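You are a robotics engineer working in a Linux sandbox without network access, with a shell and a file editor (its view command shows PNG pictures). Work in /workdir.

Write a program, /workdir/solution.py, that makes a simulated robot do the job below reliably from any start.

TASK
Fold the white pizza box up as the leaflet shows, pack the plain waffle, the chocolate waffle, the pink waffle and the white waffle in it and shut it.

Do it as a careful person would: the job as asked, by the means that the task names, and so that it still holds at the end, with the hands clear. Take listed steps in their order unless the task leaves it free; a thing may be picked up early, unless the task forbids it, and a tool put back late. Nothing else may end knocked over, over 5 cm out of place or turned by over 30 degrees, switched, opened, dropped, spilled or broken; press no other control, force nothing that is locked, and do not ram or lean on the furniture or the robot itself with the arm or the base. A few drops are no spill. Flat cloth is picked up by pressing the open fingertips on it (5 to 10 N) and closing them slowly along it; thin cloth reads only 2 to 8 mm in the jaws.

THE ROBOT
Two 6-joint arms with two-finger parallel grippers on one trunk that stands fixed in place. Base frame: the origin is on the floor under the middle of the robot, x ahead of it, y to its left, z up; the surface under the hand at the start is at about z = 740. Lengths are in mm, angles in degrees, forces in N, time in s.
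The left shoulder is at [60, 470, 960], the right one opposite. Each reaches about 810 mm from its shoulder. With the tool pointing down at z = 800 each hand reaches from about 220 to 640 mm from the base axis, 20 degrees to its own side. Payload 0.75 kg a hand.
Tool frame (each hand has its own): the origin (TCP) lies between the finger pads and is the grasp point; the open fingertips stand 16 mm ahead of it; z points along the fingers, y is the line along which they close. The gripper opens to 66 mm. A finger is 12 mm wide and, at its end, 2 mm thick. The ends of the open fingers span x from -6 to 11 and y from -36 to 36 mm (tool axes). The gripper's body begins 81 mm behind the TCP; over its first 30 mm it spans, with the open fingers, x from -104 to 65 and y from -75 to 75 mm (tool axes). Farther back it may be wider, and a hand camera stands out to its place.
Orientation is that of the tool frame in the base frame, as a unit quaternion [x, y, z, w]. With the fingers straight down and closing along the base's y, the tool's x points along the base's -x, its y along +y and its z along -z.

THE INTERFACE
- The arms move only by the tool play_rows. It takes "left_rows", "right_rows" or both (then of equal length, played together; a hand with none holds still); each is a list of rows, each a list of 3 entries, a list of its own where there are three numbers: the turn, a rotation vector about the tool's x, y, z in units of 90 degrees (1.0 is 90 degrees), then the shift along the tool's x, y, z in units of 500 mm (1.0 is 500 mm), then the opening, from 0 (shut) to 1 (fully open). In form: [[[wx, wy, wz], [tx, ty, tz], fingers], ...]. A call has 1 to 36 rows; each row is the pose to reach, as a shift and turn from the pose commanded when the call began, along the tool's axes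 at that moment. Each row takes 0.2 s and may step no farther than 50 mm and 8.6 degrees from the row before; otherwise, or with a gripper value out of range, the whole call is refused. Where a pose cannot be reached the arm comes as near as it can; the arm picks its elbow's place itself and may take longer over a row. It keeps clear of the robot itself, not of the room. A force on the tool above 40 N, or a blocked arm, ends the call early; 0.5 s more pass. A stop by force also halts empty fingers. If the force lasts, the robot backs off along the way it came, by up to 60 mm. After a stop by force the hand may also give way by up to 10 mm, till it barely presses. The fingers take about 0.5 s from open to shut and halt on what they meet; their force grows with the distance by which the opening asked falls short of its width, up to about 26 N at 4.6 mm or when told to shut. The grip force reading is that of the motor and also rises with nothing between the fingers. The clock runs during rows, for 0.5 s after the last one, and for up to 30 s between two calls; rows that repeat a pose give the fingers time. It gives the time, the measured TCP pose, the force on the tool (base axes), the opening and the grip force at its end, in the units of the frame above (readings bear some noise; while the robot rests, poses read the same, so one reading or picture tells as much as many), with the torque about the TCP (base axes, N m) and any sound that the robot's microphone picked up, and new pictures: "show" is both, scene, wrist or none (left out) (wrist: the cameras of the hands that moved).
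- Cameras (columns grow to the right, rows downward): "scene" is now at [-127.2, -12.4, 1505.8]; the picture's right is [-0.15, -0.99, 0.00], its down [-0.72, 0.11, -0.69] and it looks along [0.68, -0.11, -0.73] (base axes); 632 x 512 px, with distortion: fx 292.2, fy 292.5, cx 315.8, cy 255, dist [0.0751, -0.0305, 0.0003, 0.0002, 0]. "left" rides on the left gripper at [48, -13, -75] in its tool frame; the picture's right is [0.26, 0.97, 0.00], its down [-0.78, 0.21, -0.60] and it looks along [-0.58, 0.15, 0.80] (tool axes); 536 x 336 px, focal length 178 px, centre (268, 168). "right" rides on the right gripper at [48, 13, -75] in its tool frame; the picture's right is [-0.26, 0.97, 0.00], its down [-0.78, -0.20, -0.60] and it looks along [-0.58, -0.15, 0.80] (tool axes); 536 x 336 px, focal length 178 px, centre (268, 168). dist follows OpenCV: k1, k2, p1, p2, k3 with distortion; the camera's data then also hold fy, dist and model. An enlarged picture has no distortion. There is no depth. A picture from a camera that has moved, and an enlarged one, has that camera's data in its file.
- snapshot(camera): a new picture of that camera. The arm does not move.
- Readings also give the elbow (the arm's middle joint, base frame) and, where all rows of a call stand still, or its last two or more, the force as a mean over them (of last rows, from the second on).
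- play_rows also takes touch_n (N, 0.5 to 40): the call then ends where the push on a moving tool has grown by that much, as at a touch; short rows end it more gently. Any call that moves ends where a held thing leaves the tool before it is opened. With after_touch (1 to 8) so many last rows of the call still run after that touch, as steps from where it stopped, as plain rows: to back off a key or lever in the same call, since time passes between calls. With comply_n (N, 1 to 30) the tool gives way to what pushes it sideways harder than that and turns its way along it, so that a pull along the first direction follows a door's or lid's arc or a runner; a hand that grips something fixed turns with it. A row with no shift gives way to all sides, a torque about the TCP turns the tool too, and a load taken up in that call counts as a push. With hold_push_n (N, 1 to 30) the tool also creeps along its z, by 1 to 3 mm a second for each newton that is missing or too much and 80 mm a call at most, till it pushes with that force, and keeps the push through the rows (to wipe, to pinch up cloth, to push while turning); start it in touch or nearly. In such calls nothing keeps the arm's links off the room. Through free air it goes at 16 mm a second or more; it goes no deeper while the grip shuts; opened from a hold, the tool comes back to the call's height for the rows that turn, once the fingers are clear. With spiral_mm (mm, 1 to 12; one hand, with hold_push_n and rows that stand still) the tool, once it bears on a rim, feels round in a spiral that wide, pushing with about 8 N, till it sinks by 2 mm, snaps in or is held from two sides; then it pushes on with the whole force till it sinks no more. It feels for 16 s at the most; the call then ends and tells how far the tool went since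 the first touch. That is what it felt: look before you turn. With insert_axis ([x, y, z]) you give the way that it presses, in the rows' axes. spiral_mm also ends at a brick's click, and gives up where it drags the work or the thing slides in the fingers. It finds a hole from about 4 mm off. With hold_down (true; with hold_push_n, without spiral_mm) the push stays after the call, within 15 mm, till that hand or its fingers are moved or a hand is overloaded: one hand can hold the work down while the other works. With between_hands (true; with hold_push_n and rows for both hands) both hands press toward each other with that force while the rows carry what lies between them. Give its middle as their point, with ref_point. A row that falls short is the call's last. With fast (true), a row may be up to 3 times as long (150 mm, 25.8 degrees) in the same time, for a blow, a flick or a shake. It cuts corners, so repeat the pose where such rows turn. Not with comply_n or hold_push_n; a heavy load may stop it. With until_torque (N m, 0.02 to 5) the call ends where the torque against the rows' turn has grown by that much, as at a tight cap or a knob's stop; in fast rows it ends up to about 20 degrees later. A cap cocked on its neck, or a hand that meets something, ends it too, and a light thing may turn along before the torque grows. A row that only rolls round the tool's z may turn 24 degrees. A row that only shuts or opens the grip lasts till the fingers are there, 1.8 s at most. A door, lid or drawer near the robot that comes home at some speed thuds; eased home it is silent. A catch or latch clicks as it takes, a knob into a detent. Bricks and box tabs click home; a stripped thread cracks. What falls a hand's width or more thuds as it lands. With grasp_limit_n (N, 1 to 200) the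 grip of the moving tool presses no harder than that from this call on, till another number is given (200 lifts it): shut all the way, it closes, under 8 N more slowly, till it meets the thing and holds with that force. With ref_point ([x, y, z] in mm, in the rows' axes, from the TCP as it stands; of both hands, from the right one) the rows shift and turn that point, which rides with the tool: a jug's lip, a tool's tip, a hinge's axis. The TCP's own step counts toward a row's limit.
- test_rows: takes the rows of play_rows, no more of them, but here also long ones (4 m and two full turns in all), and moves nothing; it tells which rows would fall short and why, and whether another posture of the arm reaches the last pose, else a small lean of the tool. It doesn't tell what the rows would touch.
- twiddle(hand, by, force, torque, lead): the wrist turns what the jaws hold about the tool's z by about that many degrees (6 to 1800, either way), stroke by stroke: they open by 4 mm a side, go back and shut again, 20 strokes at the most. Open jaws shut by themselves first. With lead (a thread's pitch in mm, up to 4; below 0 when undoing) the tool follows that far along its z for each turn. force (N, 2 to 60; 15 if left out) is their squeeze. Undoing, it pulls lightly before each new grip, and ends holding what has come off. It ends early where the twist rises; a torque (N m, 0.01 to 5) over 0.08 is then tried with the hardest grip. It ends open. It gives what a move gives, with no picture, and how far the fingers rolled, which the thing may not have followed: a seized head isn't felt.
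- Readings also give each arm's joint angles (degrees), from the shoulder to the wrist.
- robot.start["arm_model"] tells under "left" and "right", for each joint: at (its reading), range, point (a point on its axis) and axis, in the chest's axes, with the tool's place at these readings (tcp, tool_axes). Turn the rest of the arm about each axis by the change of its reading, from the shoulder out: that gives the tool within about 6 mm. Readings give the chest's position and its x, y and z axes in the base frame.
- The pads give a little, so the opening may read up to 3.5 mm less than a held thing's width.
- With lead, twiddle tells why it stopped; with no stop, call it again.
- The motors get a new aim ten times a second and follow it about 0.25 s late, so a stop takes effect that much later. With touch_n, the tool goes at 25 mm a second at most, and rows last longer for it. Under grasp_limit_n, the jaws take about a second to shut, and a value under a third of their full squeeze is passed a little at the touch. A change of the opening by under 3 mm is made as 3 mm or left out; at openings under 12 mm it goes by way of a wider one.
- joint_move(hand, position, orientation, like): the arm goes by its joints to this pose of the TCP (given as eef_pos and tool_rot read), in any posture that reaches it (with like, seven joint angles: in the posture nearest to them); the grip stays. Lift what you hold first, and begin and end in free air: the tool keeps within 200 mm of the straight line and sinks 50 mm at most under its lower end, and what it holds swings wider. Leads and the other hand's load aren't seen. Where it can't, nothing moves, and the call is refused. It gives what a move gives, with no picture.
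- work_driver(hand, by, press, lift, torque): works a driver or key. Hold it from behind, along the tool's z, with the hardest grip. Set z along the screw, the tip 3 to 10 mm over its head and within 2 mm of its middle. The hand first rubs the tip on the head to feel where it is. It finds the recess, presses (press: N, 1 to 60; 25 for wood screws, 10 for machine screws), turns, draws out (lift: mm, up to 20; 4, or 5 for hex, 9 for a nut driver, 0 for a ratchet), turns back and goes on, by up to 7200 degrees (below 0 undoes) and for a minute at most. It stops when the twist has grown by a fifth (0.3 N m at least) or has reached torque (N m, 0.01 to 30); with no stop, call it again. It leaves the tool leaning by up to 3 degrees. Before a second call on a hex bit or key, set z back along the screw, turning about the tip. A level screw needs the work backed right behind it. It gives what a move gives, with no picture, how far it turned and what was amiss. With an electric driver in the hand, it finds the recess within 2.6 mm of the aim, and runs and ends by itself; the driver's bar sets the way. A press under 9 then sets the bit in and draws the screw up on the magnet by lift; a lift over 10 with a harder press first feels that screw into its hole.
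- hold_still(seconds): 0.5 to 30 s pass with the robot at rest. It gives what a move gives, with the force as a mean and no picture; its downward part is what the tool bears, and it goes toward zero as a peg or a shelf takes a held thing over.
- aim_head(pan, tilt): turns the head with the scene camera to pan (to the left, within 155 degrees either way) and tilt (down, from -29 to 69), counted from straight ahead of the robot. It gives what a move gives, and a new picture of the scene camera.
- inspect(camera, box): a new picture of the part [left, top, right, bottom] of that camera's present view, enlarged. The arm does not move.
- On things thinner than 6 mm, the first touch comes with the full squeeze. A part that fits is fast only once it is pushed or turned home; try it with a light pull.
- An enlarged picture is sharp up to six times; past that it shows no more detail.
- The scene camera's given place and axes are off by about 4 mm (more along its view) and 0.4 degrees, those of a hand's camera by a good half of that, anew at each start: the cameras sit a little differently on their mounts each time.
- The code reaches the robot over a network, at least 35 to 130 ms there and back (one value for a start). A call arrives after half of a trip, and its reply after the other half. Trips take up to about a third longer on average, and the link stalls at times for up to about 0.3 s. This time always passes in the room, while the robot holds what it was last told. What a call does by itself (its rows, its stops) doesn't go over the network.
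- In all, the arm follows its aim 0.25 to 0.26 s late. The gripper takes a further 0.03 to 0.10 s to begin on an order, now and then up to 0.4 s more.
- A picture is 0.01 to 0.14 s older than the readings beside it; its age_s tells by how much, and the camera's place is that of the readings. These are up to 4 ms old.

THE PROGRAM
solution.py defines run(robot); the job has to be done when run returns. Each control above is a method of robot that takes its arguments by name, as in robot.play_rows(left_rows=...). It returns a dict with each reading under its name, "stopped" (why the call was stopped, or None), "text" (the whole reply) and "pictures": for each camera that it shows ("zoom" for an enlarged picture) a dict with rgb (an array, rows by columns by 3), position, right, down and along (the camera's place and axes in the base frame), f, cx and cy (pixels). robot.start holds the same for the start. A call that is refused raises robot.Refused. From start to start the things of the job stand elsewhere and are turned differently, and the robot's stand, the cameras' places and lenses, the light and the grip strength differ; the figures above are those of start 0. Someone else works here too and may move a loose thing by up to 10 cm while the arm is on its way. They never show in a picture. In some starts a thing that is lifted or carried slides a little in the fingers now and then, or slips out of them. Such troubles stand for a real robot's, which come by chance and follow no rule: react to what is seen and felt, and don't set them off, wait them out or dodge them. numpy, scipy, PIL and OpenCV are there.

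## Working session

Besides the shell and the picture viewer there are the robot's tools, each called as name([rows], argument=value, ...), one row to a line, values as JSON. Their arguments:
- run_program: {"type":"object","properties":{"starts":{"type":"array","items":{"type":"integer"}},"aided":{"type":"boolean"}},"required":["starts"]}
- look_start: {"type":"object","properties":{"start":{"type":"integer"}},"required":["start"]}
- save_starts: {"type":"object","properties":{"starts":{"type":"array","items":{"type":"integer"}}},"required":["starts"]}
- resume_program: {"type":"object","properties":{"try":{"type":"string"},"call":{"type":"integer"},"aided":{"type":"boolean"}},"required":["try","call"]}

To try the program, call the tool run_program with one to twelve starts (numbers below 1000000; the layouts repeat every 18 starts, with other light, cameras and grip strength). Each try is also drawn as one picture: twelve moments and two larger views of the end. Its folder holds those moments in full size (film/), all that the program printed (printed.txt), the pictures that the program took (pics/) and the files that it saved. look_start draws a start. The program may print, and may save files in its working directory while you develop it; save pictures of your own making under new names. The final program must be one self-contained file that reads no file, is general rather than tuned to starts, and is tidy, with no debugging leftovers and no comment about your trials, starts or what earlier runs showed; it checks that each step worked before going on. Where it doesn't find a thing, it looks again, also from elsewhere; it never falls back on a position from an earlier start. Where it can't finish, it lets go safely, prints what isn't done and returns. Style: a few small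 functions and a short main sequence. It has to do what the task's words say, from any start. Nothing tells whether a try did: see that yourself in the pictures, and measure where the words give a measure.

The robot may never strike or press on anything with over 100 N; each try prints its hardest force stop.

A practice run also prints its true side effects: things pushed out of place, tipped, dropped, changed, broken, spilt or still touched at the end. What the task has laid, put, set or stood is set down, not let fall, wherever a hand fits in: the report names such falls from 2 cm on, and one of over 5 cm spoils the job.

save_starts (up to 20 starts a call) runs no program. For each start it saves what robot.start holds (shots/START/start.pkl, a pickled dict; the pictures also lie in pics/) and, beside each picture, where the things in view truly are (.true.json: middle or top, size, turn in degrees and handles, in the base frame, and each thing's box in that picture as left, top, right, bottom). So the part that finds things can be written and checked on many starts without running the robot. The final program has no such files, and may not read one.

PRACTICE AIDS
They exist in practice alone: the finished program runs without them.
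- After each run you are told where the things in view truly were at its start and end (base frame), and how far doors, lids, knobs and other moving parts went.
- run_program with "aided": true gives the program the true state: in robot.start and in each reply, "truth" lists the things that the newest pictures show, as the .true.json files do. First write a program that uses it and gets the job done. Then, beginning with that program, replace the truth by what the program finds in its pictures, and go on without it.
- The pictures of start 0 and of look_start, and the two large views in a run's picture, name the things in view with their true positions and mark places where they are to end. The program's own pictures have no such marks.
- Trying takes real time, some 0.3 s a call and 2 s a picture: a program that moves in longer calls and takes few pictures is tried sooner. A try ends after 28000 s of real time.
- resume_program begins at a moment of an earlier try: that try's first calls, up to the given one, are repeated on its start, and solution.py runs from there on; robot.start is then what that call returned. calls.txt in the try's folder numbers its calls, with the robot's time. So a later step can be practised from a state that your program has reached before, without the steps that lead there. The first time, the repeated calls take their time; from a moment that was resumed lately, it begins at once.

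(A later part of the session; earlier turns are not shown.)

```bash
cd /workdir && cat src/10_*.py src/11_*.py src/12_*.py; cat dev/wrap.py
```

```text
# ---------------------------------------------------------------- raising and shutting the lid

# steps; back wall, lid; the fingertip's distance from the lid's crease
RAISE = course_of([(0, 14, 8, 118), (2, 25, 14, 118), (6, 42, 24, 118), (9, 60, 24, 90), (13, 88, 20, 70)])
LOWER = course_of([(0, 14, 0, 118), (3, 32, 0, 118), (6, 44, 24, 118), (9, 58, 26, 85), (12, 72, 28, 60), (15, 89, 35, 62),
                   (20, 90, 65, 62)])
# steps; lid, flap; the lean of the hand; its opening
TUCK = course_of([(0, 64, 45, 35, 38), (3, 66, 76, 35, 38), (9, 69, 108, 35, 38), (12, 73, 114, 35, 37), (18, 79, 110, 35, 36),
                  (21, 80, 70, 22, 44), (24, 85, 42, 14, 49), (27, 92, 22, 10, 52)])
AJAR = [{"back": back, "lid": lid} for back in range(0, 91, 6) for lid in range(0, 96, 8) if lid < back + 16]


def hands_at(rig, box):
    """The arm on the side of the front wall, and the arm behind the lid."""
    return rig.arms if box.way(Y)[1] < 0 else rig.arms[::-1]


def from_behind(arm, box, course):
    """The poses in which shut fingertips push the back wall and the lid through a course."""
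    def poses(aside, roll):
        for back, lid, reach in course:
            c, s = polar(max(back + lid, 60))
            point = Box(box.pose, back=back, lid=lid).point((0, 277.2, -1.5), "lid") - (147.9 - reach) * box.way(vec(0, c, s))
            yield tip_at(point, turn(box.way(Y), aside) @ leaning(box.pose[2] - 90, 46, roll))
    return list(poses(*easiest(product(range(-30, 31, 10), (-90, 90)),
                               lambda *c: abs(c[0]) / 2 + awkwardness(arm, list(poses(*c))[::2]))))


def swing_up(rig, box):
    """One hand tips the tray by its front wall, so that the other gets under the lid and swings it up."""
    holder, arm = hands_at(rig, box)
    grip = lambda aside, finger: (box.point((0, -76, 40)), turn(box.way(Y), aside) @ attitude(-UP, finger * box.way(Y)))
    p, R = grip(*easiest(product(range(-30, 31, 10), (-1, 1)), lambda *c: abs(c[0]) + awkwardness(holder, [grip(*c)])))
    path = from_behind(arm, box, RAISE)
    come_down(rig, holder, p, R, 40)
    rig.grip(holder, 0)
    if not 5 < holder.width < 12:
        raise Trouble("the front wall is not between the fingers")
    come_down(rig, arm, path[0][0] + 80 * box.way(Y), path[0][1], 0)
    edge, tilt = box.point((0, -80.5, 0)), turn(box.way(X), 17)
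    rig.move(holder, (edge + tilt @ (p - edge) + 2 * UP, tilt @ R), (), pace=3)
    rig.move(arm, path[0], (), pace=12)
    rig.move(holder, (p, R, None, -4 * UP), (), pace=3)
    rig.move(arm, *path, pace=14)
    rig.move(arm, *path[:5:-1], (path[3][0] + 80 * box.way(Y),), pace=20)
    rise(rig, arm)
    rig.move(holder, (None, None, None, FREE))
    rig.grip(holder, 30)
    rise(rig, holder)


def raise_lid(rig, box):
    achieve(rig, box, "raise the back wall", lambda: box.folds["back"] > 22, lambda _: swing_up(rig, box), AJAR)


def tuck_lid(rig, box):
    """One hand lowers the lid and then backs the box, while the other tucks the flap in behind the front wall."""
    front, rear = hands_at(rig, box)

    def tucking(aside, finger):
        for lid, flap, lean, width in TUCK:
            stage = Box(box.pose, back=88, lid=lid, flap=flap)
            R = turn(box.way(Y), aside) @ turn(box.way(X), lean) @ attitude(-UP, -finger * box.way(Y))
            push = stage.way(UP, "flap") * 0.13 * max(flap - 60, 0) * (lean == 35)
            yield stage.point((0, 302.2, -0.5), "flap") - R @ fingertip(finger, width), R, width, push
    stance = easiest(product(range(-30, 31, 10), (-1, 1)), lambda *c: abs(c[0]) + awkwardness(front, list(tucking(*c))[::3]))
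    tuck = list(tucking(*stance))
    lower = from_behind(rear, box, LOWER[int(np.clip((box.folds["back"] - 18) / 6, 0, 2)):])
    come_down(rig, front, *tip_at(box.point((0, -76.5, 54.5)), tuck[0][1]), 0)
    press(rig, front, 5)
    come_down(rig, rear, lower[0][0] + 50 * box.way(Y), lower[0][1], 0, 80)
    rig.move(rear, lower[0], pace=14)
    carry(rig, {rear: [(*pose, 0, FREE) for pose in lower]}, 4)
    rig.move(front, (None, None, None, FREE), (front.aim[0] + box.way(vec(0, -40, 25)),),
             (tuck[0][0] + box.way(vec(0, -30, 15)), None, tuck[0][2]), tuck[0], pace=15)
    carry(rig, {front: tuck[:4]})
    stop, R = tip_at(box.point((0, 83, 38)), lower[-1][1])
    rig.move(rear, (tip_at(box.point((0, 45, 95)), R)[0], None, None, FREE), (stop + box.way(vec(0, 20, 35)),),
             (stop + 14 * box.way(Y),), (stop,), (), pace=10)
    carry(rig, {front: tuck[3:], rear: [(stop, R, 0, -box.way(Y) * (push @ box.way(Y))) for *_, push in tuck[3:]]})
    rig.move(rear, (stop + 25 * box.way(Y), None, None, FREE))
    rise(rig, rear)
    rise(rig, front)


def shut(rig, box):
    achieve(rig, box, "shut the lid", lambda: box.folds["back"] > 80 and box.folds["back"] + box.folds["lid"] > 175,
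            lambda _: tuck_lid(rig, box), AJAR + [{"back": 88, "lid": 92, "flap": 88}])


# ---------------------------------------------------------------- finding and packing the waffles

WAFFLE = vec(76, 52, 21)
BOARD = TABLE + 10
KINDS = ("plain", "chocolate", "pink", "white")
BERTHS = [(44, 38), (-44, 38), (44, -26), (-44, -26)]


def grid_pattern(yaw, cell):
    """A waffle's top from above: its ribs count for it and its pockets against it."""
    span = np.arange(-46, 46 + cell / 2, cell)
    u, v, _ = np.moveaxis(np.stack(np.broadcast_arrays(span[:, None], span, 0), -1) @ turn(UP, yaw), -1, 0)
    top = (np.abs(u) < 37) & (np.abs(v) < 25)
    pattern = -np.clip(3 * np.minimum(np.cos(2 * np.pi * u / 14.3), np.cos(2 * np.pi * v / 15.8)) + 0.8, -1, 1)
    return ((pattern - pattern[top].mean()) * top).astype(np.float32)


def kind_of(colour):
    red, green, blue = colour
    if red < 0.4:
        return "chocolate"
    return "plain" if blue < 0.6 * green else "pink" if green < 0.8 * red else "white"


def waffles_in(view, middle, reach, z, cell=2.0, yaws=np.arange(0, 180, 4)):
    """The waffles whose tops lie at height z within reach of a point: (match, pose, colour), the best first."""
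    xs, ys = (np.arange(c - r - 46, c + r + 46 + cell / 2, cell) for c, r in zip(middle, reach))
    rgb = view.from_above(xs, ys, z).astype(np.float32)
    light = np.log(rgb.sum(2) + 20)
    light -= cv2.GaussianBlur(light, (0, 0), 7 / cell)
    light /= np.sqrt(cv2.GaussianBlur(light ** 2, (0, 0), 7 / cell) + 0.08 ** 2)
    patterns = [grid_pattern(yaw, cell) for yaw in yaws]
    scores = np.array([cv2.matchTemplate(light, each / np.abs(each).sum(), cv2.TM_CCORR) for each in patterns])
    best, half, found = scores.max(0), len(patterns[0]) // 2, []
    while len(found) < len(KINDS) and best.max() > 0.25:
        row, column = np.unravel_index(best.argmax(), best.shape)
        k = scores[:, row, column].argmax()
        ribs = rgb[row:row + 2 * half + 1, column:column + 2 * half + 1][patterns[k] > 0.3]
        found.append((best.max(), vec(xs[row + half], ys[column + half], yaws[k]), np.median(ribs, 0)))
        cv2.circle(best, (int(column), int(row)), int(45 / cell), 0, -1)
    return found


def find_waffles(rig):
    """The poses of the waffles, in the order of the task."""
    park(rig)
    for viewpoint in [None] + VIEWPOINTS[::-1]:
        if viewpoint:
            rig.face(*viewpoint)
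        view = rig.zoom([(x, y, BOARD) for x in (220, 820) for y in (-430, 30)], 0)
        found = [each for each in waffles_in(view, (520, -200), (300, 230), BOARD + 17) if each[0] > 0.55]
        if len(found) == len(KINDS):
            break
    return [pose for _, pose, _ in sorted(found, key=lambda each: KINDS.index(kind_of(each[2] / rig.white)))]


def sight_waffle(rig, arm, pose, tops, least):
    """The waffle's pose and the height of its top as the hand's camera sees them, or None if it is not there."""
    view = rig.glance(arm)
    seen = [(*found[:2], z) for z in tops for found in waffles_in(view, pose[:2], (7, 7), z, 1.0, pose[2] + np.arange(-8, 9))[:1]]
    match, pose, z = max(seen, key=lambda each: each[0], default=(0, None, None))
    return (pose, z) if match > least else None


def over_waffle(pose, top, hand):
    """The pose in which a hand, turned so against the waffle, has its fingertips halfway down the waffle's sides."""
    R = turn(UP, pose[2]) @ hand
    return vec(*pose[:2], top - 11) - R @ fingertip(), R


def plan_packing(arm, box, pose, berth):
    """How the hand is to be turned against the waffle, and the pose and the top that the waffle is to get."""
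    card, goal = box.rims(), box.point((*berth, CARD + WAFFLE[2] + 1.5))

    def cost(hand, flip):
        pick, put = over_waffle(pose, BOARD + WAFFLE[2], hand), over_waffle(vec(*goal[:2], box.pose[2] + flip), goal[2], hand)
        outward = max(0, -put[1][:, 2] @ box.way(Y) * np.sign(berth[1]))
        return (awkwardness(arm, [pick, (pick[0] + 35 * UP, pick[1])]) + awkwardness(arm, [put], card) + 200 * abs(hand[1, 2])
                + 50 * abs(hand[0, 2]) + 300 * outward + 10 * (pick[1][1, 0] > 0))
    hands = [turn(X, tilt) @ turn(Y, lean) @ attitude(-UP, finger * Y)
             for tilt, lean, finger in product(range(-16, 17, 4), range(-20, 21, 10), (-1, 1))]
    hand, flip = easiest(product(hands, (0, 180)), cost)
    return hand, vec(*goal[:2], box.pose[2] + flip), goal[2]


def pack_one(rig, box, pose, berth):
    """Carries a waffle to a berth in the box, with a grip too light to dent it."""
    arm = rig.right
    hand, goal, top = plan_packing(arm, box, pose, berth)
    p, R = over_waffle(pose, BOARD + WAFFLE[2], hand)
    rig.jump(arm, arm.above(p, R, 90, 0), R)
    rig.move(arm, (None, None, OPEN), (p + 35 * UP,), (), (), pace=10)
    seen = sight_waffle(rig, arm, pose, (BOARD + WAFFLE[2], TABLE + WAFFLE[2]), 0.7)
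    if seen is None:
        raise Trouble("the waffle is not where it was seen")
    p, R = over_waffle(*seen, hand)
    rig.move(arm, (p + 22 * UP, R), (p + 3 * UP,), pace=6)
    rig.move(arm, (p,), (), pace=2)
    rig.grip(arm, 0, 3.5)
    rig.call("hold_still", seconds=1)
    if not 42 < arm.width < 58:
        raise Trouble("the waffle is not between the fingers")
    put, level = over_waffle(goal, top, hand)
    rig.move(arm, (p + 6 * UP,), (arm.above(p, R, put[2] + 62 - p[2], 0),), (put + 62 * UP, level), (), pace=15)
    seen = sight_waffle(rig, arm, goal, [top + 62], 0.45)
    if seen is not None:
        put[:2] -= (seen[0] - goal)[:2]
    rig.move(arm, (put + 62 * UP,), (put + 4 * UP,), pace=8)
    rig.move(arm, (put,), (), pace=2)
    rig.grip(arm, 58)
    rig.move(arm, (put + 15 * UP,), pace=5)
    rise(rig, arm)


def pack(rig, box):
    waffles = []

    def where(pose):
        return (box.frame()[0].T @ vec(*(pose - box.pose)[:2], 0))[:2]

    def outside():
        return [pose for pose in waffles if (np.abs(where(pose)) > (85, 60)).any()]

    def packed():
        waffles[:] = find_waffles(rig)
        return len(waffles) == len(KINDS) and not outside()

    def next_one(_):
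        berth = max(BERTHS, key=lambda berth: min([60] + [np.linalg.norm(where(pose) - berth) + 10 for pose in waffles]))
        for pose in outside()[:1]:
            pack_one(rig, box, pose, berth)
    achieve(rig, box, "pack all the waffles", packed, next_one, tries=10)


# ---------------------------------------------------------------- the job

NEAR, FAR = 435, 385    # how far ahead the box stands for work on its near and on its far half
PACKING = vec(370, -62, 0)


def lid_is_left(box):
    return box.way(Y)[1] > 0


def station(box, name, clear):
    """Where the arms can best work on a panel, with all the card to the left of y = clear."""
    far = name == "flap" or name.startswith("right" if lid_is_left(box) else "left")
    if not lid_is_left(box):
        return vec(FAR if far else NEAR, max(120, clear + 318), 180)
    if box.folds["front"] > 80:
        return vec(FAR if far else NEAR, max(PACKING[1], clear + 95), 0)
    return vec(FAR - 30 if far else NEAR - 30, max(20, clear + 197), 0)


def fold_tray(rig, box, clear):
    """The sides, the four ears and the front wall."""
    first, second = sorted(("left", "right"), key=lambda hand: plan_pinch(rig, box, f"{hand} side")[0]
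                           + plan_sweep(rig, box, f"{hand} side")[0])
    lift(rig, box, f"{first} side")
    fold_in(rig, box, f"{first} side")
    bring(rig, box, station(box, second, clear))
    lift(rig, box, f"{second} side")
    fold_in(rig, box, f"{second} side")
    for hand in second, first:
        bring(rig, box, station(box, hand, clear))
        fold_in(rig, box, f"{hand} front ear")
        fold_in(rig, box, f"{hand} back ear")
    bring(rig, box, station(box, "front", clear) - 15 * X)
    lock_front(rig, box)


def fold_lid(rig, box, clear):
    """The back wall with the lid, then the wings and the flap, whose creases are broken while the lid still lies flat."""
    far, near = ("right wing", "left wing") if lid_is_left(box) else ("left wing", "right wing")
    for name in far, "flap", near:
        bring(rig, box, station(box, name, clear))
        lift(rig, box, name)
    raise_lid(rig, box)
    for name in near, far, "flap":
        bring(rig, box, station(box, name, clear))
        fold_in(rig, box, name)


def turn_to_waffles(rig, box, clear):
    """Stands the box beside the waffles with its lid away from them."""
    if not lid_is_left(box):
        for goal in vec(345, 110, 270), vec(345, 70, 0):
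            bring(rig, box, goal)
    bring(rig, box, vec(PACKING[0], max(PACKING[1], clear + 95), 0))


def run(robot):
    rig, undone = Rig(robot), ["folding the tray", "folding the lid", "packing the waffles", "shutting the box"]
    try:
        box = set_up(rig)
        clear = max([pose[1] + 68 for pose in find_waffles(rig) if pose[0] < 570], default=-np.inf)
        fold_tray(rig, box, clear)
        undone.pop(0)
        fold_lid(rig, box, clear)
        undone.pop(0)
        turn_to_waffles(rig, box, clear)
        pack(rig, box)
        undone.pop(0)
        shut(rig, box)
    except Trouble as trouble:
        let_go(rig)
        print(f"Stopped: {trouble}. Not done: {', '.join(undone)}.")


# ======== DEBUG WRAPPER
import pickle, sys, traceback, time
np.set_printoptions(precision=1, suppress=True, linewidth=220)
TR = open('trace.txt', 'w'); D = dict(calls=0, t=0, depth=0, stage=0, reply={}, skip=None, known={}); NUM = []
def say(*a, out=False):
    print(*a, file=TR, flush=True)
    if out: print(*a)
NAMES = {'front wall': 'front', 'wall top': 'ledge', 'inner wall': 'liner', 'back wall': 'back', 'right lid wing': 'right wing', 'left lid wing': 'left wing', 'lid flap': 'flap'}
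def short(k): return ''.join(w[0] for w in k.split()) if ' ' in k else k
def folded(folds, least=1.5): return ' '.join(f"{short(k)}={v:.0f}" for k, v in folds.items() if abs(v) > least)
def true_state(r):
    T = {t['name'].replace('white pizza box', '').strip(): t for t in r.get('truth', []) if 'pizza' in t['name']}
    return T.get(''), {NAMES.get(k, k): t['now'] for k, t in T.items() if 'now' in t}
_call = Rig.call
def _logged(self, control, **a):
    f = sys._getframe(1); who = []
    while f and len(who) < 2:
        if f.f_code.co_name not in ('play', 'move', 'jump', 'grip', 'zoom', 'glance', '<lambda>', 'w', 'face', '_logged'): who.append(f.f_code.co_name)
        f = f.f_back
    try: r = _call(self, control, **a)
    except Trouble as e:
        say('   REFUSED', control, who, e); raise
    D['calls'] += 1; D['reply'] = r; D['t'] = r.get('t', D['t']); D['who'] = who
    NUM.append((D['calls'], control, who, {m.name: (m.q, m.error.copy(), m.aim, m.told) for m in self.arms}, {k: v for k, v in r.items() if k not in ('pictures', 'text', 'truth')}))
    b, now = true_state(r) if r.get('pictures') else (None, {})
    changed = ' '.join(f'{short(k)}={v:.0f}' for k, v in now.items() if abs(D['known'].get(k, 0) - v) > 1.5); D['known'].update(now)
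    moved = [m for m in self.arms if m.name + '_rows' in a or a.get('hand') == m.name]
    say(f"      #{D['calls']} {D['t']:.0f}s {control[:5]} {'<'.join(who)}", *[f"{m.name[0].upper()} tip{m.tip()} F{m.force.round()} w{m.width}" for m in moved], 'TRUE ' + changed if changed else '')
    if r.get('stopped'): say(f"   STOP #{D['calls']} {who}", r['stopped'][:110])
    for line in r.get('text', '').split('\n'):
        if 'heard' in line or 'out of reach' in line: say(f"   TEXT #{D['calls']} {who}", line[:200])
    return r
Rig.call = _logged
_feasible = feasible
def feasible(o):
    say('    cost', sys._getframe(1).f_code.co_name, sys._getframe(2).f_code.co_name, round(min(o[0], 999)), [c.name if isinstance(c, Arm) else c if np.isscalar(c) else '.' for c in o[1:]])
    return _feasible(o)
_sighting = sighting
def sighting(rig, box, guesses, shift, yaw):
    seen, share = _sighting(rig, box, guesses, shift, yaw); b, now = true_state(D['reply'])
    off = folded({k: seen.folds[k] - v for k, v in now.items() if k in seen.folds}, 4)
    if b: off = f"{vec(*(seen.pose[:2] - b['centre'][:2]), wrap(seen.pose[2] - b['yaw']))} {off}"
    say(f"  LOOK #{D['calls']} {'wide ' if shift > 50 else ''}{share:.2f} {seen.pose} {folded(seen.folds)} | off {off}")
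    return seen, share
_let_go = let_go
def let_go(rig):
    e = sys.exc_info()[1]
    if e: say('  TROUBLE', type(e).__name__, str(e)[:120], '@', '>'.join(f.name for f in traceback.extract_tb(e.__traceback__)[1:] if f.name not in ('<lambda>', 'w'))[:90])
    _let_go(rig)
def save(rig, box, name):
    pickle.dump(dict(pose=box.pose, folds=box.folds, rig={k: getattr(rig, k) for k in ('head_error', 'white', 'clicks')}, scene={k: v for k, v in rig.scene.__dict__.items()},
                     arms=[(a.error, a.told, a.aim, a.mount, a.q, a.width) for a in rig.arms], calls=D['calls'], waffles=D.get('waffles')), open(name, 'wb'))
_achieve = achieve
def achieve(rig, box, goal, done, act, guesses=(), tries=4):
    D['stage'] += 1; n = [0]; t0 = D['t']; k = D['stage']
    if D['skip'] and D['depth'] == 0:
        if k < D['skip'][0]: return
        S = D['skip'][1]; D['skip'] = None; box.pose, box.folds = S['pose'], S['folds']
    def w(tried):
        n[0] += 1
        if D['depth'] == 1: save(rig, box, f'st{k}_{tried}.pkl')
        say(f"STAGE {k}_{tried} call {D['calls']} t={D['t']:.0f} {goal}")
        if STOP_AT and k >= STOP_AT: raise SystemExit
        act(tried)
    D['depth'] += 1
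    try: _achieve(rig, box, goal, done, w, guesses, tries)
    finally:
        D['depth'] -= 1; D['stage'] = k
        if n[0] > 1: D.setdefault('retries', []).append(f'{goal} x{n[0]}')
_find = find_waffles
def find_waffles(rig):
    if D['skip']: return D['waffles']
    found = _find(rig); D.setdefault('waffles', found); say('  WAFFLES', found); return found
_sight = sight_waffle
def sight_waffle(rig, arm, pose, tops, least):
    seen = _sight(rig, arm, pose, tops, least); say('    sight', seen and (seen[0] - pose, seen[1])); return seen
_set_up, _Rig, _run = set_up, Rig, run
def set_up(rig):
    if not D['skip']:
        box = _set_up(rig); D['first'] = box.pose; pickle.dump(box.pose, open('first.pkl', 'wb')); return box
    S = D['skip'][1]; first = pickle.load(open(f'/workdir/runs/{RESUME[0]}/first.pkl', 'rb')); pickle.dump(first, open('first.pkl', 'wb'))
    rig.__dict__.update(S['rig']); rig.scene.__dict__.update(S['scene']); D['calls'] = S['calls']; D['waffles'] = S['waffles']
    for a, s in zip(rig.arms, S['arms']): a.error, a.told, a.aim, a.mount, a.q, a.width = s
    return Box(first)
def run(robot):
    if RESUME:
        D['skip'] = (int(RESUME[1].split('_')[0]), pickle.load(open(f'/workdir/runs/{RESUME[0]}/st{RESUME[1]}.pkl', 'rb')))
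        class Stand:
            start = pickle.load(open('/workdir/shots/16/start.pkl', 'rb'))
            def __getattr__(self, k): return getattr(robot, k)
        stand = Stand()
    try: _run(stand if RESUME else robot)
    except SystemExit: pass
    finally:
        pickle.dump(NUM, open('num.pkl', 'wb')); say(f"END t={D['t']:.0f} calls={D['calls']} retries={D.get('retries')}", out=True)
```

```bash
cd /workdir && ls runs | tail -20; cat pin_an.py; python3 pin_an.py 053_start16 053_start7 053_start0 053_start13 053_start3 2>&1 | cut -c1-200 | head -60
```

```text
049_start16
050_start0
050_start1
050_start2
050_start3
050_start4
050_start5
051_start16
052_start0
052_start16
052_start7
053_start0
053_start13
053_start7
053_start9
054_start0
054_start13
054_start16
054_start3
054_start7
import sys, pickle, re, numpy as np
src = ''.join(open(f).read() for f in sorted(__import__('glob').glob('/workdir/src/*.py')))
exec(src)
np.set_printoptions(precision=1, suppress=True, linewidth=200)
start = pickle.load(open('/workdir/shots/16/start.pkl', 'rb'))
for run in sys.argv[1:]:
    NUM = pickle.load(open(f'/workdir/runs/{run}/num.pkl', 'rb')); N = {n[0]: n for n in NUM}
    lines = open(f'/workdir/runs/{run}/trace.txt').read().split('\n')
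    arms = {k: Arm(k, start) for k in ('left', 'right')}
    pose = name = None
    for i, l in enumerate(lines):
        m = re.match(r'  LOOK #\d+ \S+ \[(.*?)\] (.*)\|', l)
        if m:
            if name: print('   ->', m.group(2), (vec(*map(float, m.group(1).split())) - pose))
            pose = vec(*map(float, m.group(1).split())); name = None
        m = re.match(r'STAGE (\S+) call (\d+) .* get the (.*) off', l)
        if m:
            name = m.group(3); cl = next(x for x in lines[i:] if "cost" in x); print(run, m.group(1), name, lines[i + 1] if "VARI" in lines[i + 1] else "", cl.split("round")[-1][-28:]); hand = re.search(r"'(left|right)'", cl).group(1)
            finger = int(cl.split(',')[-1].strip(' ]'))
        m = re.match(r'      #(\d+) \d+s play_ (\S+)', l)
        if m and name and 'rise' not in m.group(2) and 'let_go' not in m.group(2):
            _, _, who, A, r = N[int(m.group(1))]; q, e, aim, told = A[hand]; arm = arms[hand]; arm.error = e
            p, R = arm.pose(q); w = r[hand + '_gripper_width']; c, out, up = Box(pose).crease(name)
            tips = [p + R @ fingertip(s * finger, w) - droop(R) * UP for s in (-1, 1)]
            tilt = np.degrees(np.arcsin(finger * R[2, 1]))
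            print(f"   {who[0][:6]:6} tilt {tilt:5.1f} w {w:4.1f} inner({(tips[0]-c)@out:5.1f},{tips[0][2]-TABLE:4.1f}) outer({(tips[1]-c)@out - fold_of(name).length:5.1f},{tips[1][2]-TABLE:4.1f}) Fz {r[hand+'_ft_force'][2]:3.0f} T {np.dot(r[hand+'_ft_torque'], np.cross(out, UP)):5.2f} g {r[hand+'_finger_force']:.0f}")
Traceback (most recent call last):
  File "/workdir/pin_an.py", line 7, in <module>
    NUM = pickle.load(open(f'/workdir/runs/{run}/num.pkl', 'rb')); N = {n[0]: n for n in NUM}
                      ~~~~^^^^^^^^^^^^^^^^^^^^^^^^^^^^^^^^^^^^^^
FileNotFoundError: [Errno 2] No such file or directory: '/workdir/runs/053_start16/num.pkl'
```

```bash
cd /workdir && cat ed.py tr.sh; ./tr.sh 054_start7 170 | head -120
```

```text
def sub(f, a, b):
    f = '/workdir/src/' + next(x for x in sorted(__import__('os').listdir('/workdir/src')) if x.startswith(f)) if f[0].isdigit() else f
    s = open(f).read(); assert s.count(a) == 1, (f, s.count(a), a); open(f, 'w').write(s.replace(a, b))
def fn(f, name, text):
    """replace a top-level function"""
    import re
    f = '/workdir/src/' + next(x for x in sorted(__import__('os').listdir('/workdir/src')) if x.startswith(f))
    s = open(f).read(); a = s.index(f'\ndef {name}(') + 1
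    m = re.search(r'\n\n\n(?=\S)', s[a:]); b = a + m.start() + 1 if m else len(s)
    open(f, 'w').write(s[:a] + text.strip('\n') + '\n' + s[b:])
#!/bin/bash
grep -v "^      #" /workdir/runs/$1/trace.txt | cut -c1-${2:-190}
  LOOK #5 0.95 [451.8   2.1 343.7]  | off [-3.2 -8.9 -0.3] 
  LOOK #25 0.95 [451.8   2.  343.7]  | off [-3.2 -9.  -0.3] 
  LOOK #45 0.95 [451.8   2.  343.7]  | off [-3.2 -9.  -0.3] 
  WAFFLES [array([ 312., -270.,   72.]), array([ 392., -298.,   68.]), array([ 472., -326.,   72.]), array([ 552., -354.,   68.])]
STAGE 1_0 call 46 t=55 get the left side off the table
    cost pinch_up <lambda> 26 ['right', -30, -20, 1]
  LOOK #59 0.95 [458.4   2.4 344.5] ls=13 | off [-3.6 -9.6 -0.5] 
STAGE 2_0 call 59 t=89 fold the left side
    cost sweep <lambda> 14 ['left', '.', '.']
  LOOK #83 0.83 [458.4   1.9 344.4] ls=87 | off [-2.6 -9.1 -0.6] 
STAGE 3_0 call 83 t=141 move the box
    cost easiest tow 0 ['left', 'left side', 0, 0, -1]
  LOOK #92 0.79 [354.8  21.7 359.4] ls=87 | off [-3.2 -9.3 -0.6] 
STAGE 4_0 call 92 t=160 get the right side off the table
    cost pinch_up <lambda> 30 ['left', -55, -10, 1]
  LOOK #105 0.80 [350.3  23.  360.1] ls=87 | off [-2.7 -9.   0.1] 
STAGE 4_1 call 105 t=188 get the right side off the table
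    cost pinch_up <lambda> 26 ['left', -55, -10, 1]
  LOOK #118 0.78 [340.4  24.6 361.2] rs=4 ls=87 | off [-2.6 -9.4  0.2] 
STAGE 4_2 call 118 t=217 get the right side off the table
    cost pinch_up <lambda> 22 ['left', -55, -5, 1]
  LOOK #131 0.76 [330.   27.  363.7] rs=17 ls=87 | off [-3.  -9.  -0.3] 
STAGE 5_0 call 131 t=244 fold the right side
    cost sweep <lambda> 17 ['left', '.', '.']
  LOOK #155 0.67 [329.5  26.1 364. ] rs=88 ls=87 | off [-2.5 -8.9 -0. ] 
STAGE 6_0 call 155 t=299 move the box
    cost easiest tow 6 ['left', 'right side', 0, -20, -1]
  LOOK #164 0.73 [355.8  20.  359.6] rs=88 ls=87 | off [-3.2 -9.  -0.4] 
STAGE 7_0 call 164 t=316 fold the right front ear
    cost sweep <lambda> 37 ['right', '.', '.']
  LOOK #190 0.67 [354.9  21.7 359.8] rs=94 rfe=94 ls=86 | off [-3.1 -9.3 -0.2] 
STAGE 8_0 call 190 t=360 fold the right back ear
    cost sweep <lambda> 29 ['left', '.', '.']
  LOOK #215 0.75 [354.7  21.8 359.8] rs=78 rfe=94 rbe=86 ls=87 | off [-3.3 -9.2 -0.2] 
STAGE 9_0 call 215 t=402 move the box
    cost easiest tow -8 ['left', 'right side', 0, -40, -1]
  LOOK #224 0.78 [405.9  20.3 359.6] rs=88 rfe=94 rbe=86 ls=86 | off [-3.1 -9.7 -0.4] 
STAGE 10_0 call 224 t=419 fold the left front ear
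    cost sweep <lambda> 44 ['right', '.', '.']
  LOOK #250 0.89 [408.7  26.  361.4] rs=88 rfe=88 rbe=86 ls=78 lfe=91 | off [-2.3 -9.  -0.6] 
STAGE 11_0 call 250 t=464 fold the left back ear
    cost sweep <lambda> 52 ['left', '.', '.']
  LOOK #276 0.94 [407.7  24.7 361.6] rs=88 rfe=88 rbe=86 ls=76 lfe=91 lbe=91 | off [-2.3 -9.3 -0.4] 
STAGE 12_0 call 276 t=508 move the box
    cost easiest tow -27 ['left', 'left side', 0, 0, -1]
  LOOK #285 0.79 [390.9  22.  360.3] rs=88 rfe=88 rbe=86 ls=79 lfe=91 lbe=92 | off [-3.1 -9.   0.3] 
STAGE 13_0 call 285 t=523 get the liner off the table
    cost pinch_up <lambda> 27 ['right', 0, 25, -1]
  LOOK #298 0.92 [391.8  23.4 359.4] liner=14 rs=88 rfe=88 rbe=86 ls=86 lfe=90 lbe=91 | off [-3.2 -9.6 -0.6] 
STAGE 14_0 call 298 t=550 lock the front wall
    cost easiest roll_over 2 ['right', 0, 1]
    cost roll_over <lambda> 11 ['.']
  TROUBLE Trouble the front wall has not rolled over @ roll_over
  LOOK #335 0.72 [391.1  24.7 359.6] front=52 ledge=42 liner=37 rs=89 rfe=92 rbe=86 ls=88 lfe=93 lbe=91 | off [-2.9 -9.3 -0.4] 
STAGE 14_1 call 335 t=604 lock the front wall
    cost easiest roll_over 2 ['right', 0, 1]
    cost roll_over <lambda> 11 ['.']
  TROUBLE Trouble the card has jammed @ roll_over>carry
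  LOOK #366 0.87 [389.5  27.2 359.7] front=44 ledge=61 liner=29 rs=88 rfe=87 rbe=86 ls=88 lfe=91 lbe=91 | off [-2.5 -9.8 -0.3] 
STAGE 14_2 call 366 t=657 lock the front wall
    cost easiest roll_over 3 ['right', 0, 1]
    cost roll_over <lambda> 11 ['.']
   STOP #385 ['carry', 'roll_over'] stopped in row 3 (right hand): the force on the tool passed its limit at 40 N (the readings are from after the
  TROUBLE Trouble stopped in row 3 (right hand): the force on the tool passed its limit at 40 N (the readings are from after the stop); th @ roll_over>carry>play>check
  LOOK #397 0.90 [390.   41.7 360.3] front=41 ledge=68 liner=24 rs=88 rfe=87 rbe=85 ls=88 lfe=91 lbe=91 | off [-3.  -9.3  0.3] 
STAGE 14_3 call 397 t=708 lock the front wall
    cost easiest roll_over 9 ['right', 0, 1]
    cost roll_over <lambda> 11 ['.']
  TROUBLE Trouble the card has jammed @ roll_over>carry
  LOOK #428 0.82 [387.7  45.6 360.7] front=45 ledge=52 liner=45 rs=88 rfe=88 rbe=85 ls=88 lfe=91 lbe=91 | off [-3.3 -9.4 -0.3] 
  TROUBLE Trouble could not lock the front wall @ fold_tray>lock_front>achieve>achieve
END t=761 calls=428 retries=['get the right side off the table x3', 'lock the front wall x4']
```

```bash
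cd /workdir && cat dev/x1.py; python3 pin_an.py 053_start7 053_start0 053_start13 053_start9 2>&1 | cut -c1-130 | head -130
```

```text
VARIANTS = [(13, 8, 24), (17, 10, 24), (10, 8, 24), (13, 0, 24)]
def fold_tray(rig, box, clear):
    global achieve
    k = int(abs(box.pose[0])) % 4
    for name in ('left side', 'right side', 'liner', 'left wing', 'right wing', 'flap'):
        if plan_pinch(rig, box, name)[0] > 70: say('SKIP', name); continue
        def act(tried):
            nonlocal k
            k += 1; say('  VARIANT', VARIANTS[k % 4]); pinch_up(rig, box, name, LEVELS[0], *VARIANTS[k % 4])
        with suppress(Trouble):
            achieve(rig, box, f"get the {name} off the table", lambda: box.folds[name] > 12, act, [{name: a} for a in range(0, 40, 4)], 3)
    raise SystemExit
053_start7 1_0 left side   VARIANT (17, 10, 24) ct 26 ['right', -30, -20, 1]
   come_d tilt  -2.4 w 66.0 inner(-10.0,11.1) outer(  5.5, 8.4) Fz   3 T -0.02 g 0
   come_d tilt  -2.3 w 66.0 inner(-10.2, 4.4) outer(  5.3, 1.7) Fz   5 T -0.11 g 0
   press  tilt  -2.5 w 66.0 inner(-10.4, 4.2) outer(  5.1, 1.4) Fz  17 T  0.16 g 0
   press  tilt  -2.4 w 66.0 inner(-10.5, 4.2) outer(  5.0, 1.5) Fz  24 T -0.44 g 0
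   press  tilt  -2.4 w 66.0 inner(-10.5, 4.2) outer(  4.9, 1.4) Fz  26 T  0.45 g 0
   pinch_ tilt  -2.5 w 66.0 inner(-10.6, 4.2) outer(  4.9, 1.4) Fz  22 T  0.45 g 0
   pinch_ tilt  -2.9 w 53.4 inner( -1.3, 4.0) outer(  1.6, 1.2) Fz  24 T -0.04 g 16
   pinch_ tilt  43.3 w  0.0 inner( -5.8, 1.6) outer(-56.3, 1.6) Fz  15 T  0.16 g 23
   pinch_ tilt  43.2 w  0.0 inner( -6.6, 2.1) outer(-57.1, 2.1) Fz  -2 T  0.03 g 23
   pinch_ tilt   0.2 w 66.0 inner( -8.9,16.7) outer(  6.6,16.9) Fz  -3 T  0.07 g 0
   -> ls=6  [20.  -4.1  2.4]
053_start7 1_1 left side   VARIANT (10, 8, 24) ct 31 ['right', -30, -25, 1]
   come_d tilt  -1.9 w 66.0 inner( -7.5, 7.6) outer(  7.9, 5.4) Fz   2 T  0.06 g 0
   come_d tilt  -2.7 w 66.0 inner(-10.1, 4.7) outer(  5.3, 1.6) Fz   6 T  0.14 g 0
   press  tilt  -2.4 w 66.0 inner(-10.1, 4.4) outer(  5.3, 1.6) Fz  16 T  0.14 g 0
   press  tilt  -2.4 w 66.0 inner(-10.3, 4.3) outer(  5.2, 1.5) Fz  27 T  0.53 g 0
   pinch_ tilt  -2.4 w 66.0 inner(-10.3, 4.3) outer(  5.1, 1.5) Fz  22 T  0.40 g 0
   pinch_ tilt  -2.4 w 63.9 inner( -8.6, 4.1) outer(  4.8, 1.5) Fz  26 T  0.34 g 8
   pinch_ tilt  44.1 w 49.3 inner( -4.9, 4.0) outer(-20.0,38.3) Fz  24 T -0.07 g 4
   pinch_ tilt  43.9 w 35.4 inner(  1.9,10.9) outer(-23.2,35.5) Fz  -2 T -0.09 g 0
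   pinch_ tilt   0.6 w 65.6 inner( -8.6,14.3) outer(  6.5,15.0) Fz  -4 T  0.10 g 0
   -> ls=26  [3.8 0.7 0.8]
053_start7 2_0 left wing   VARIANT (13, 0, 24) _up act 10 ['left', 0, 0, 1]
   come_d tilt  -2.2 w 58.1 inner( -8.1,11.1) outer(  8.0, 8.9) Fz   3 T  0.13 g 0
   come_d tilt  -2.4 w 57.5 inner(-10.9, 5.1) outer(  4.6, 2.7) Fz   8 T  0.01 g 0
   press  tilt  -2.6 w 58.1 inner(-11.9, 4.7) outer(  4.2, 2.1) Fz  20 T -0.40 g 0
   press  tilt  -2.6 w 58.1 inner(-11.8, 4.9) outer(  4.3, 2.3) Fz  26 T -0.65 g 1
   pinch_ tilt  -2.6 w 58.1 inner(-11.8, 4.9) outer(  4.3, 2.3) Fz  25 T -0.78 g 1
   pinch_ tilt  -2.5 w 53.0 inner(-11.0, 4.7) outer( -0.0, 2.4) Fz  26 T -0.81 g 12
   pinch_ tilt  46.6 w 38.4 inner( -2.9, 5.0) outer(-18.5,32.9) Fz  18 T -0.20 g 12
   pinch_ tilt  46.9 w 16.3 inner(  5.9,15.3) outer(-24.9,27.2) Fz  -2 T -0.16 g 0
   pinch_ tilt   0.3 w 58.8 inner( -9.6,16.5) outer(  7.2,16.8) Fz  -4 T  0.08 g 0
   -> ls=26 lw=22  [ 2.5 -2.  -0.8]
053_start7 3_0 flap   VARIANT (13, 8, 24) _up act 5 ['left', 0, -5, 1]
   come_d tilt  -2.5 w 58.8 inner(-12.3, 9.1) outer(  5.4, 6.6) Fz   2 T  0.05 g 0
   come_d tilt  -2.4 w 58.8 inner(-11.9, 5.2) outer(  5.9, 2.7) Fz   6 T -0.08 g 0
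   press  tilt  -2.5 w 59.2 inner(-11.9, 4.8) outer(  6.2, 2.2) Fz  18 T -0.64 g 1
   press  tilt  -2.8 w 59.2 inner(-11.9, 4.8) outer(  6.2, 1.9) Fz  22 T -0.53 g 0
   press  tilt  -2.8 w 59.2 inner(-11.9, 4.7) outer(  6.2, 1.8) Fz  25 T -0.65 g 0
   pinch_ tilt  -2.9 w 59.2 inner(-12.4, 4.8) outer(  5.7, 1.8) Fz  25 T  0.39 g 1
   pinch_ tilt  -3.2 w 52.0 inner( -8.6, 4.6) outer(  2.4, 1.7) Fz  29 T -0.02 g 11
   pinch_ tilt  44.0 w 39.1 inner( -1.7, 4.6) outer(-14.6,31.8) Fz  26 T  0.08 g 12
   pinch_ tilt  43.7 w 12.2 inner(  7.0,20.8) outer(-25.2,29.3) Fz   2 T -0.03 g 0
   pinch_ tilt   0.6 w 57.8 inner( -8.7,14.0) outer(  8.1,14.6) Fz  -3 T  0.08 g 0
   -> flap=28 ls=26 lw=22  [-1.5 -3.7  0.3]
053_start0 1_0 left side   VARIANT (17, 10, 24) p act 23 ['left', -55, 0, 1]
   come_d tilt  -2.4 w 66.1 inner(-11.1,11.2) outer(  4.4, 8.5) Fz   2 T -0.13 g 0
   come_d tilt  -1.9 w 66.1 inner( -7.9, 5.4) outer(  7.7, 3.1) Fz   2 T -0.14 g 0
   press  tilt  -2.1 w 65.2 inner( -8.2, 4.4) outer(  6.5, 2.0) Fz  14 T -0.22 g 0
   press  tilt  -2.3 w 65.3 inner( -8.9, 4.2) outer(  5.8, 1.6) Fz  23 T -0.39 g 0
   press  tilt  -2.3 w 65.2 inner( -8.9, 4.0) outer(  5.8, 1.5) Fz  31 T -1.20 g 0
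   pinch_ tilt  -2.2 w 66.1 inner(-11.7, 4.2) outer(  3.9, 1.7) Fz  22 T  0.10 g 0
   pinch_ tilt  -2.8 w 52.9 inner( -8.0, 4.2) outer( -5.7, 1.6) Fz  26 T  0.13 g 15
   pinch_ tilt  44.6 w 46.4 inner(-14.6, 4.3) outer(-32.1,36.8) Fz  31 T -0.29 g 15
   pinch_ tilt  44.8 w 10.8 inner( -0.2,19.0) outer(-43.0,26.6) Fz   1 T -0.03 g 0
   pinch_ tilt  -0.1 w 65.5 inner(-10.8,15.2) outer(  4.2,15.1) Fz   1 T  0.13 g 0
   -> ls=20  [-13.3  -2.    2.1]
053_start0 2_0 right side   VARIANT (10, 8, 24) _up act 0 ['left', 0, 0, -1]
   come_d tilt  -2.4 w 65.5 inner( -8.3, 9.5) outer(  6.6, 6.7) Fz   2 T  0.06 g 0
   come_d tilt  -2.3 w 65.3 inner( -9.3, 3.5) outer(  5.5, 0.8) Fz   8 T -0.09 g 0
   press  tilt  -2.3 w 65.7 inner( -9.5, 3.5) outer(  5.7, 0.8) Fz  20 T -0.66 g 0
   press  tilt  -2.5 w 65.9 inner( -9.6, 3.5) outer(  5.8, 0.6) Fz  26 T -0.93 g 1
   pinch_ tilt  -2.7 w 64.1 inner(-11.0, 3.1) outer(  2.5, 0.1) Fz  25 T -0.65 g 0
   pinch_ tilt  -3.0 w 58.5 inner(-11.0, 3.2) outer( -3.1, 0.1) Fz  26 T -0.14 g 9
   pinch_ tilt  45.0 w 50.4 inner( -8.8, 4.0) outer(-23.6,39.6) Fz  19 T -0.16 g 8
   pinch_ tilt  44.9 w 26.6 inner( -1.9,10.0) outer(-33.6,28.7) Fz   0 T  0.12 g 0
   pinch_ tilt   0.3 w 66.1 inner( -9.2,15.0) outer(  6.4,15.4) Fz  -3 T  0.06 g 0
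   -> rs=23 ls=20  [14.1  0.  -1.6]
053_start0 3_0 liner   VARIANT (13, 0, 24) h_up act 0 ['left', 0, 0, 1]
   come_d tilt  -2.2 w 66.1 inner(-11.4, 9.5) outer(  6.7, 6.9) Fz   3 T  0.07 g 0
   come_d tilt  -2.5 w 65.9 inner(-12.5, 4.0) outer(  5.3, 1.1) Fz   4 T  0.03 g 0
   press  tilt  -2.5 w 65.9 inner(-12.4, 3.8) outer(  5.4, 0.9) Fz  16 T  0.39 g 0
   press  tilt  -2.5 w 65.9 inner(-12.3, 3.8) outer(  5.5, 0.9) Fz  24 T -0.36 g 0
   press  tilt  -2.5 w 65.9 inner(-12.3, 3.7) outer(  5.5, 0.8) Fz  30 T -0.22 g 0
   pinch_ tilt  -2.5 w 65.9 inner(-12.3, 3.7) outer(  5.5, 0.8) Fz  28 T -0.49 g 0
   pinch_ tilt  -2.6 w 59.0 inner(-11.2, 4.0) outer( -0.3, 1.3) Fz  27 T -0.91 g 12
   pinch_ tilt  45.2 w 49.0 inner( -5.2, 4.0) outer(-18.6,38.8) Fz  26 T -0.34 g 12
   pinch_ tilt  45.2 w 28.4 inner(  3.0,13.3) outer(-25.0,33.5) Fz  -5 T  0.15 g 0
   pinch_ tilt   0.4 w 64.8 inner(-10.5,16.1) outer(  6.3,16.6) Fz  -3 T  0.10 g 0
   -> liner=20 rs=23 ls=20  [ 0.5 -4.   0.1]
053_start0 4_0 right wing   VARIANT (13, 8, 24) act 18 ['right', 0, -15, -1]
   come_d tilt  -2.3 w 59.9 inner(-11.0, 9.9) outer(  6.8, 7.5) Fz   2 T  0.08 g 0
   come_d tilt  -2.5 w 60.1 inner(-12.4, 3.1) outer(  5.6, 0.5) Fz   2 T  0.05 g 0
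   press  tilt  -2.7 w 60.1 inner(-12.1, 2.7) outer(  5.9,-0.1) Fz  15 T  0.03 g 1
   press  tilt  -2.7 w 59.9 inner(-12.0, 2.5) outer(  5.8,-0.3) Fz  26 T  0.45 g 0
   pinch_ tilt  -2.6 w 59.9 inner(-12.1, 2.5) outer(  5.7,-0.3) Fz  21 T  0.19 g 0
   pinch_ tilt  -2.6 w 54.5 inner( -8.8, 2.2) outer(  3.6,-0.2) Fz  24 T -0.12 g 12
   pinch_ tilt  44.7 w 43.6 inner( -5.1, 0.8) outer(-16.1,31.4) Fz   3 T -0.09 g 13
   -> liner=20 rs=23 rw=26 ls=20  [19.8 -6.5  1. ]
053_start0 5_0 flap   VARIANT (17, 10, 24) p act 30 ['right', 0, 30, 1]
   come_d tilt  -2.2 w 57.6 inner(-11.1, 8.8) outer(  5.5, 6.6) Fz   3 T  0.13 g 0
   come_d tilt  -2.2 w 57.6 inner(-11.1, 2.5) outer(  5.5, 0.3) Fz   3 T  0.04 g 0
   press  tilt  -2.7 w 57.8 inner(-11.2, 2.0) outer(  5.5,-0.7) Fz  11 T  0.07 g 0
   press  tilt  -2.6 w 57.6 inner(-11.0, 1.7) outer(  5.5,-1.0) Fz  24 T  0.25 g 0
   press  tilt  -2.6 w 57.4 inner(-10.9, 1.7) outer(  5.4,-0.9) Fz  26 T  0.16 g 0
   pinch_ tilt  -2.6 w 57.4 inner(-11.1, 1.7) outer(  5.3,-0.9) Fz  23 T  0.19 g 0
   pinch_ tilt  -2.7 w 50.8 inner( -7.2, 1.5) outer(  2.5,-0.9) Fz  26 T -0.22 g 14
   pinch_ tilt  43.8 w 38.7 inner(  1.3, 1.8) outer(-11.7,28.6) Fz  33 T -0.13 g 15
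   pinch_ tilt  43.2 w 21.4 inner(  7.2,11.3) outer(-18.2,26.0) Fz  -2 T -0.10 g 0
   pinch_ tilt   0.6 w 57.8 inner( -9.8,14.9) outer(  7.0,15.5) Fz  -3 T  0.08 g 0
   -> liner=20 flap=16 rs=23 rw=26 ls=20  [0.4 7.6 0.4]
053_start13 1_0 left side   VARIANT (10, 8, 24) act 45 ['right', 55, 30, -1]
   come_d tilt  -2.5 w 66.1 inner(-11.6,14.5) outer(  4.0,11.6) Fz   2 T  0.05 g 0
   come_d tilt  -2.4 w 66.1 inner(-10.2, 5.2) outer(  5.3, 2.5) Fz   5 T  0.12 g 0
   press  tilt  -2.0 w 66.1 inner(-10.0, 4.5) outer(  5.5, 2.2) Fz  13 T -0.01 g 0
   press  tilt  -1.9 w 66.1 inner(-10.0, 4.3) outer(  5.6, 2.1) Fz  25 T -0.36 g 0
   press  tilt  -1.9 w 66.1 inner(-10.0, 4.2) outer(  5.6, 2.1) Fz  25 T -0.21 g 0
   pinch_ tilt  -2.1 w 66.1 inner(-10.0, 4.4) outer(  5.5, 2.0) Fz  28 T  0.54 g 0
   pinch_ tilt  -2.0 w 63.5 inner( -8.4, 4.8) outer(  4.5, 2.5) Fz  28 T  0.20 g 8
   pinch_ tilt  42.9 w  7.0 inner(-13.6, 4.5) outer(-59.0, 9.3) Fz  21 T  0.32 g 0
   pinch_ tilt  42.7 w  0.0 inner(-10.4, 6.1) outer(-60.9, 6.1) Fz  -4 T -0.02 g 0
   pinch_ tilt   0.1 w 66.1 inner( -6.8,16.5) outer(  8.8,16.6) Fz   2 T  0.04 g 0
   ->   [-4.5 -2.5 -0.6]
053_start13 1_1 left side   VARIANT (13, 0, 24) act 44 ['right', 55, 30, -1]
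   come_d tilt  -2.5 w 66.1 inner(-10.7, 9.1) outer(  4.9, 6.1) Fz   3 T  0.03 g 0
   come_d tilt  -2.2 w 66.1 inner(-10.1, 4.8) outer(  5.4, 2.2) Fz   4 T -0.10 g 0
   press  tilt  -2.2 w 66.1 inner(-10.1, 4.5) outer(  5.5, 2.0) Fz  16 T  0.27 g 0
   press  tilt  -1.9 w 66.1 inner(-10.0, 4.1) outer(  5.6, 2.0) Fz  24 T -0.38 g 0
   press  tilt  -2.0 w 66.1 inner(-10.0, 4.2) outer(  5.6, 1.9) Fz  26 T  0.13 g 0
   pinch_ tilt  -2.0 w 66.1 inner(-10.0, 4.3) outer(  5.5, 2.0) Fz  25 T -0.14 g 0
   pinch_ tilt  -2.0 w 60.0 inner( -7.6, 4.3) outer(  1.9, 2.2) Fz  28 T -0.64 g 13
   pinch_ tilt  43.3 w 46.4 inner(  1.4, 4.8) outer(-15.4,36.6) Fz  27 T -0.42 g 13
   pinch_ tilt  43.1 w 26.4 inner(  9.4,15.8) outer(-21.9,33.8) Fz  -4 T  0.01 g 0
   pinch_ tilt   0.4 w 65.8 inner( -9.1,13.4) outer(  6.2,13.8) Fz   2 T  0.05 g 0
   -> ls=21  [ 1.8 -0.1 -1.2]
053_start13 2_0 right side   VARIANT (13, 8, 24) h_up act 6 ['left', 0, 0, 1]
   come_d tilt  -1.9 w 66.1 inner( -7.3, 9.3) outer(  8.2, 7.1) Fz   3 T  0.17 g 0
   come_d tilt  -2.4 w 65.8 inner(-10.3, 5.6) outer(  5.0, 2.8) Fz   7 T  0.10 g 0
   press  tilt  -2.7 w 65.5 inner( -9.9, 5.4) outer(  5.0, 2.3) Fz  18 T  0.31 g 0
```

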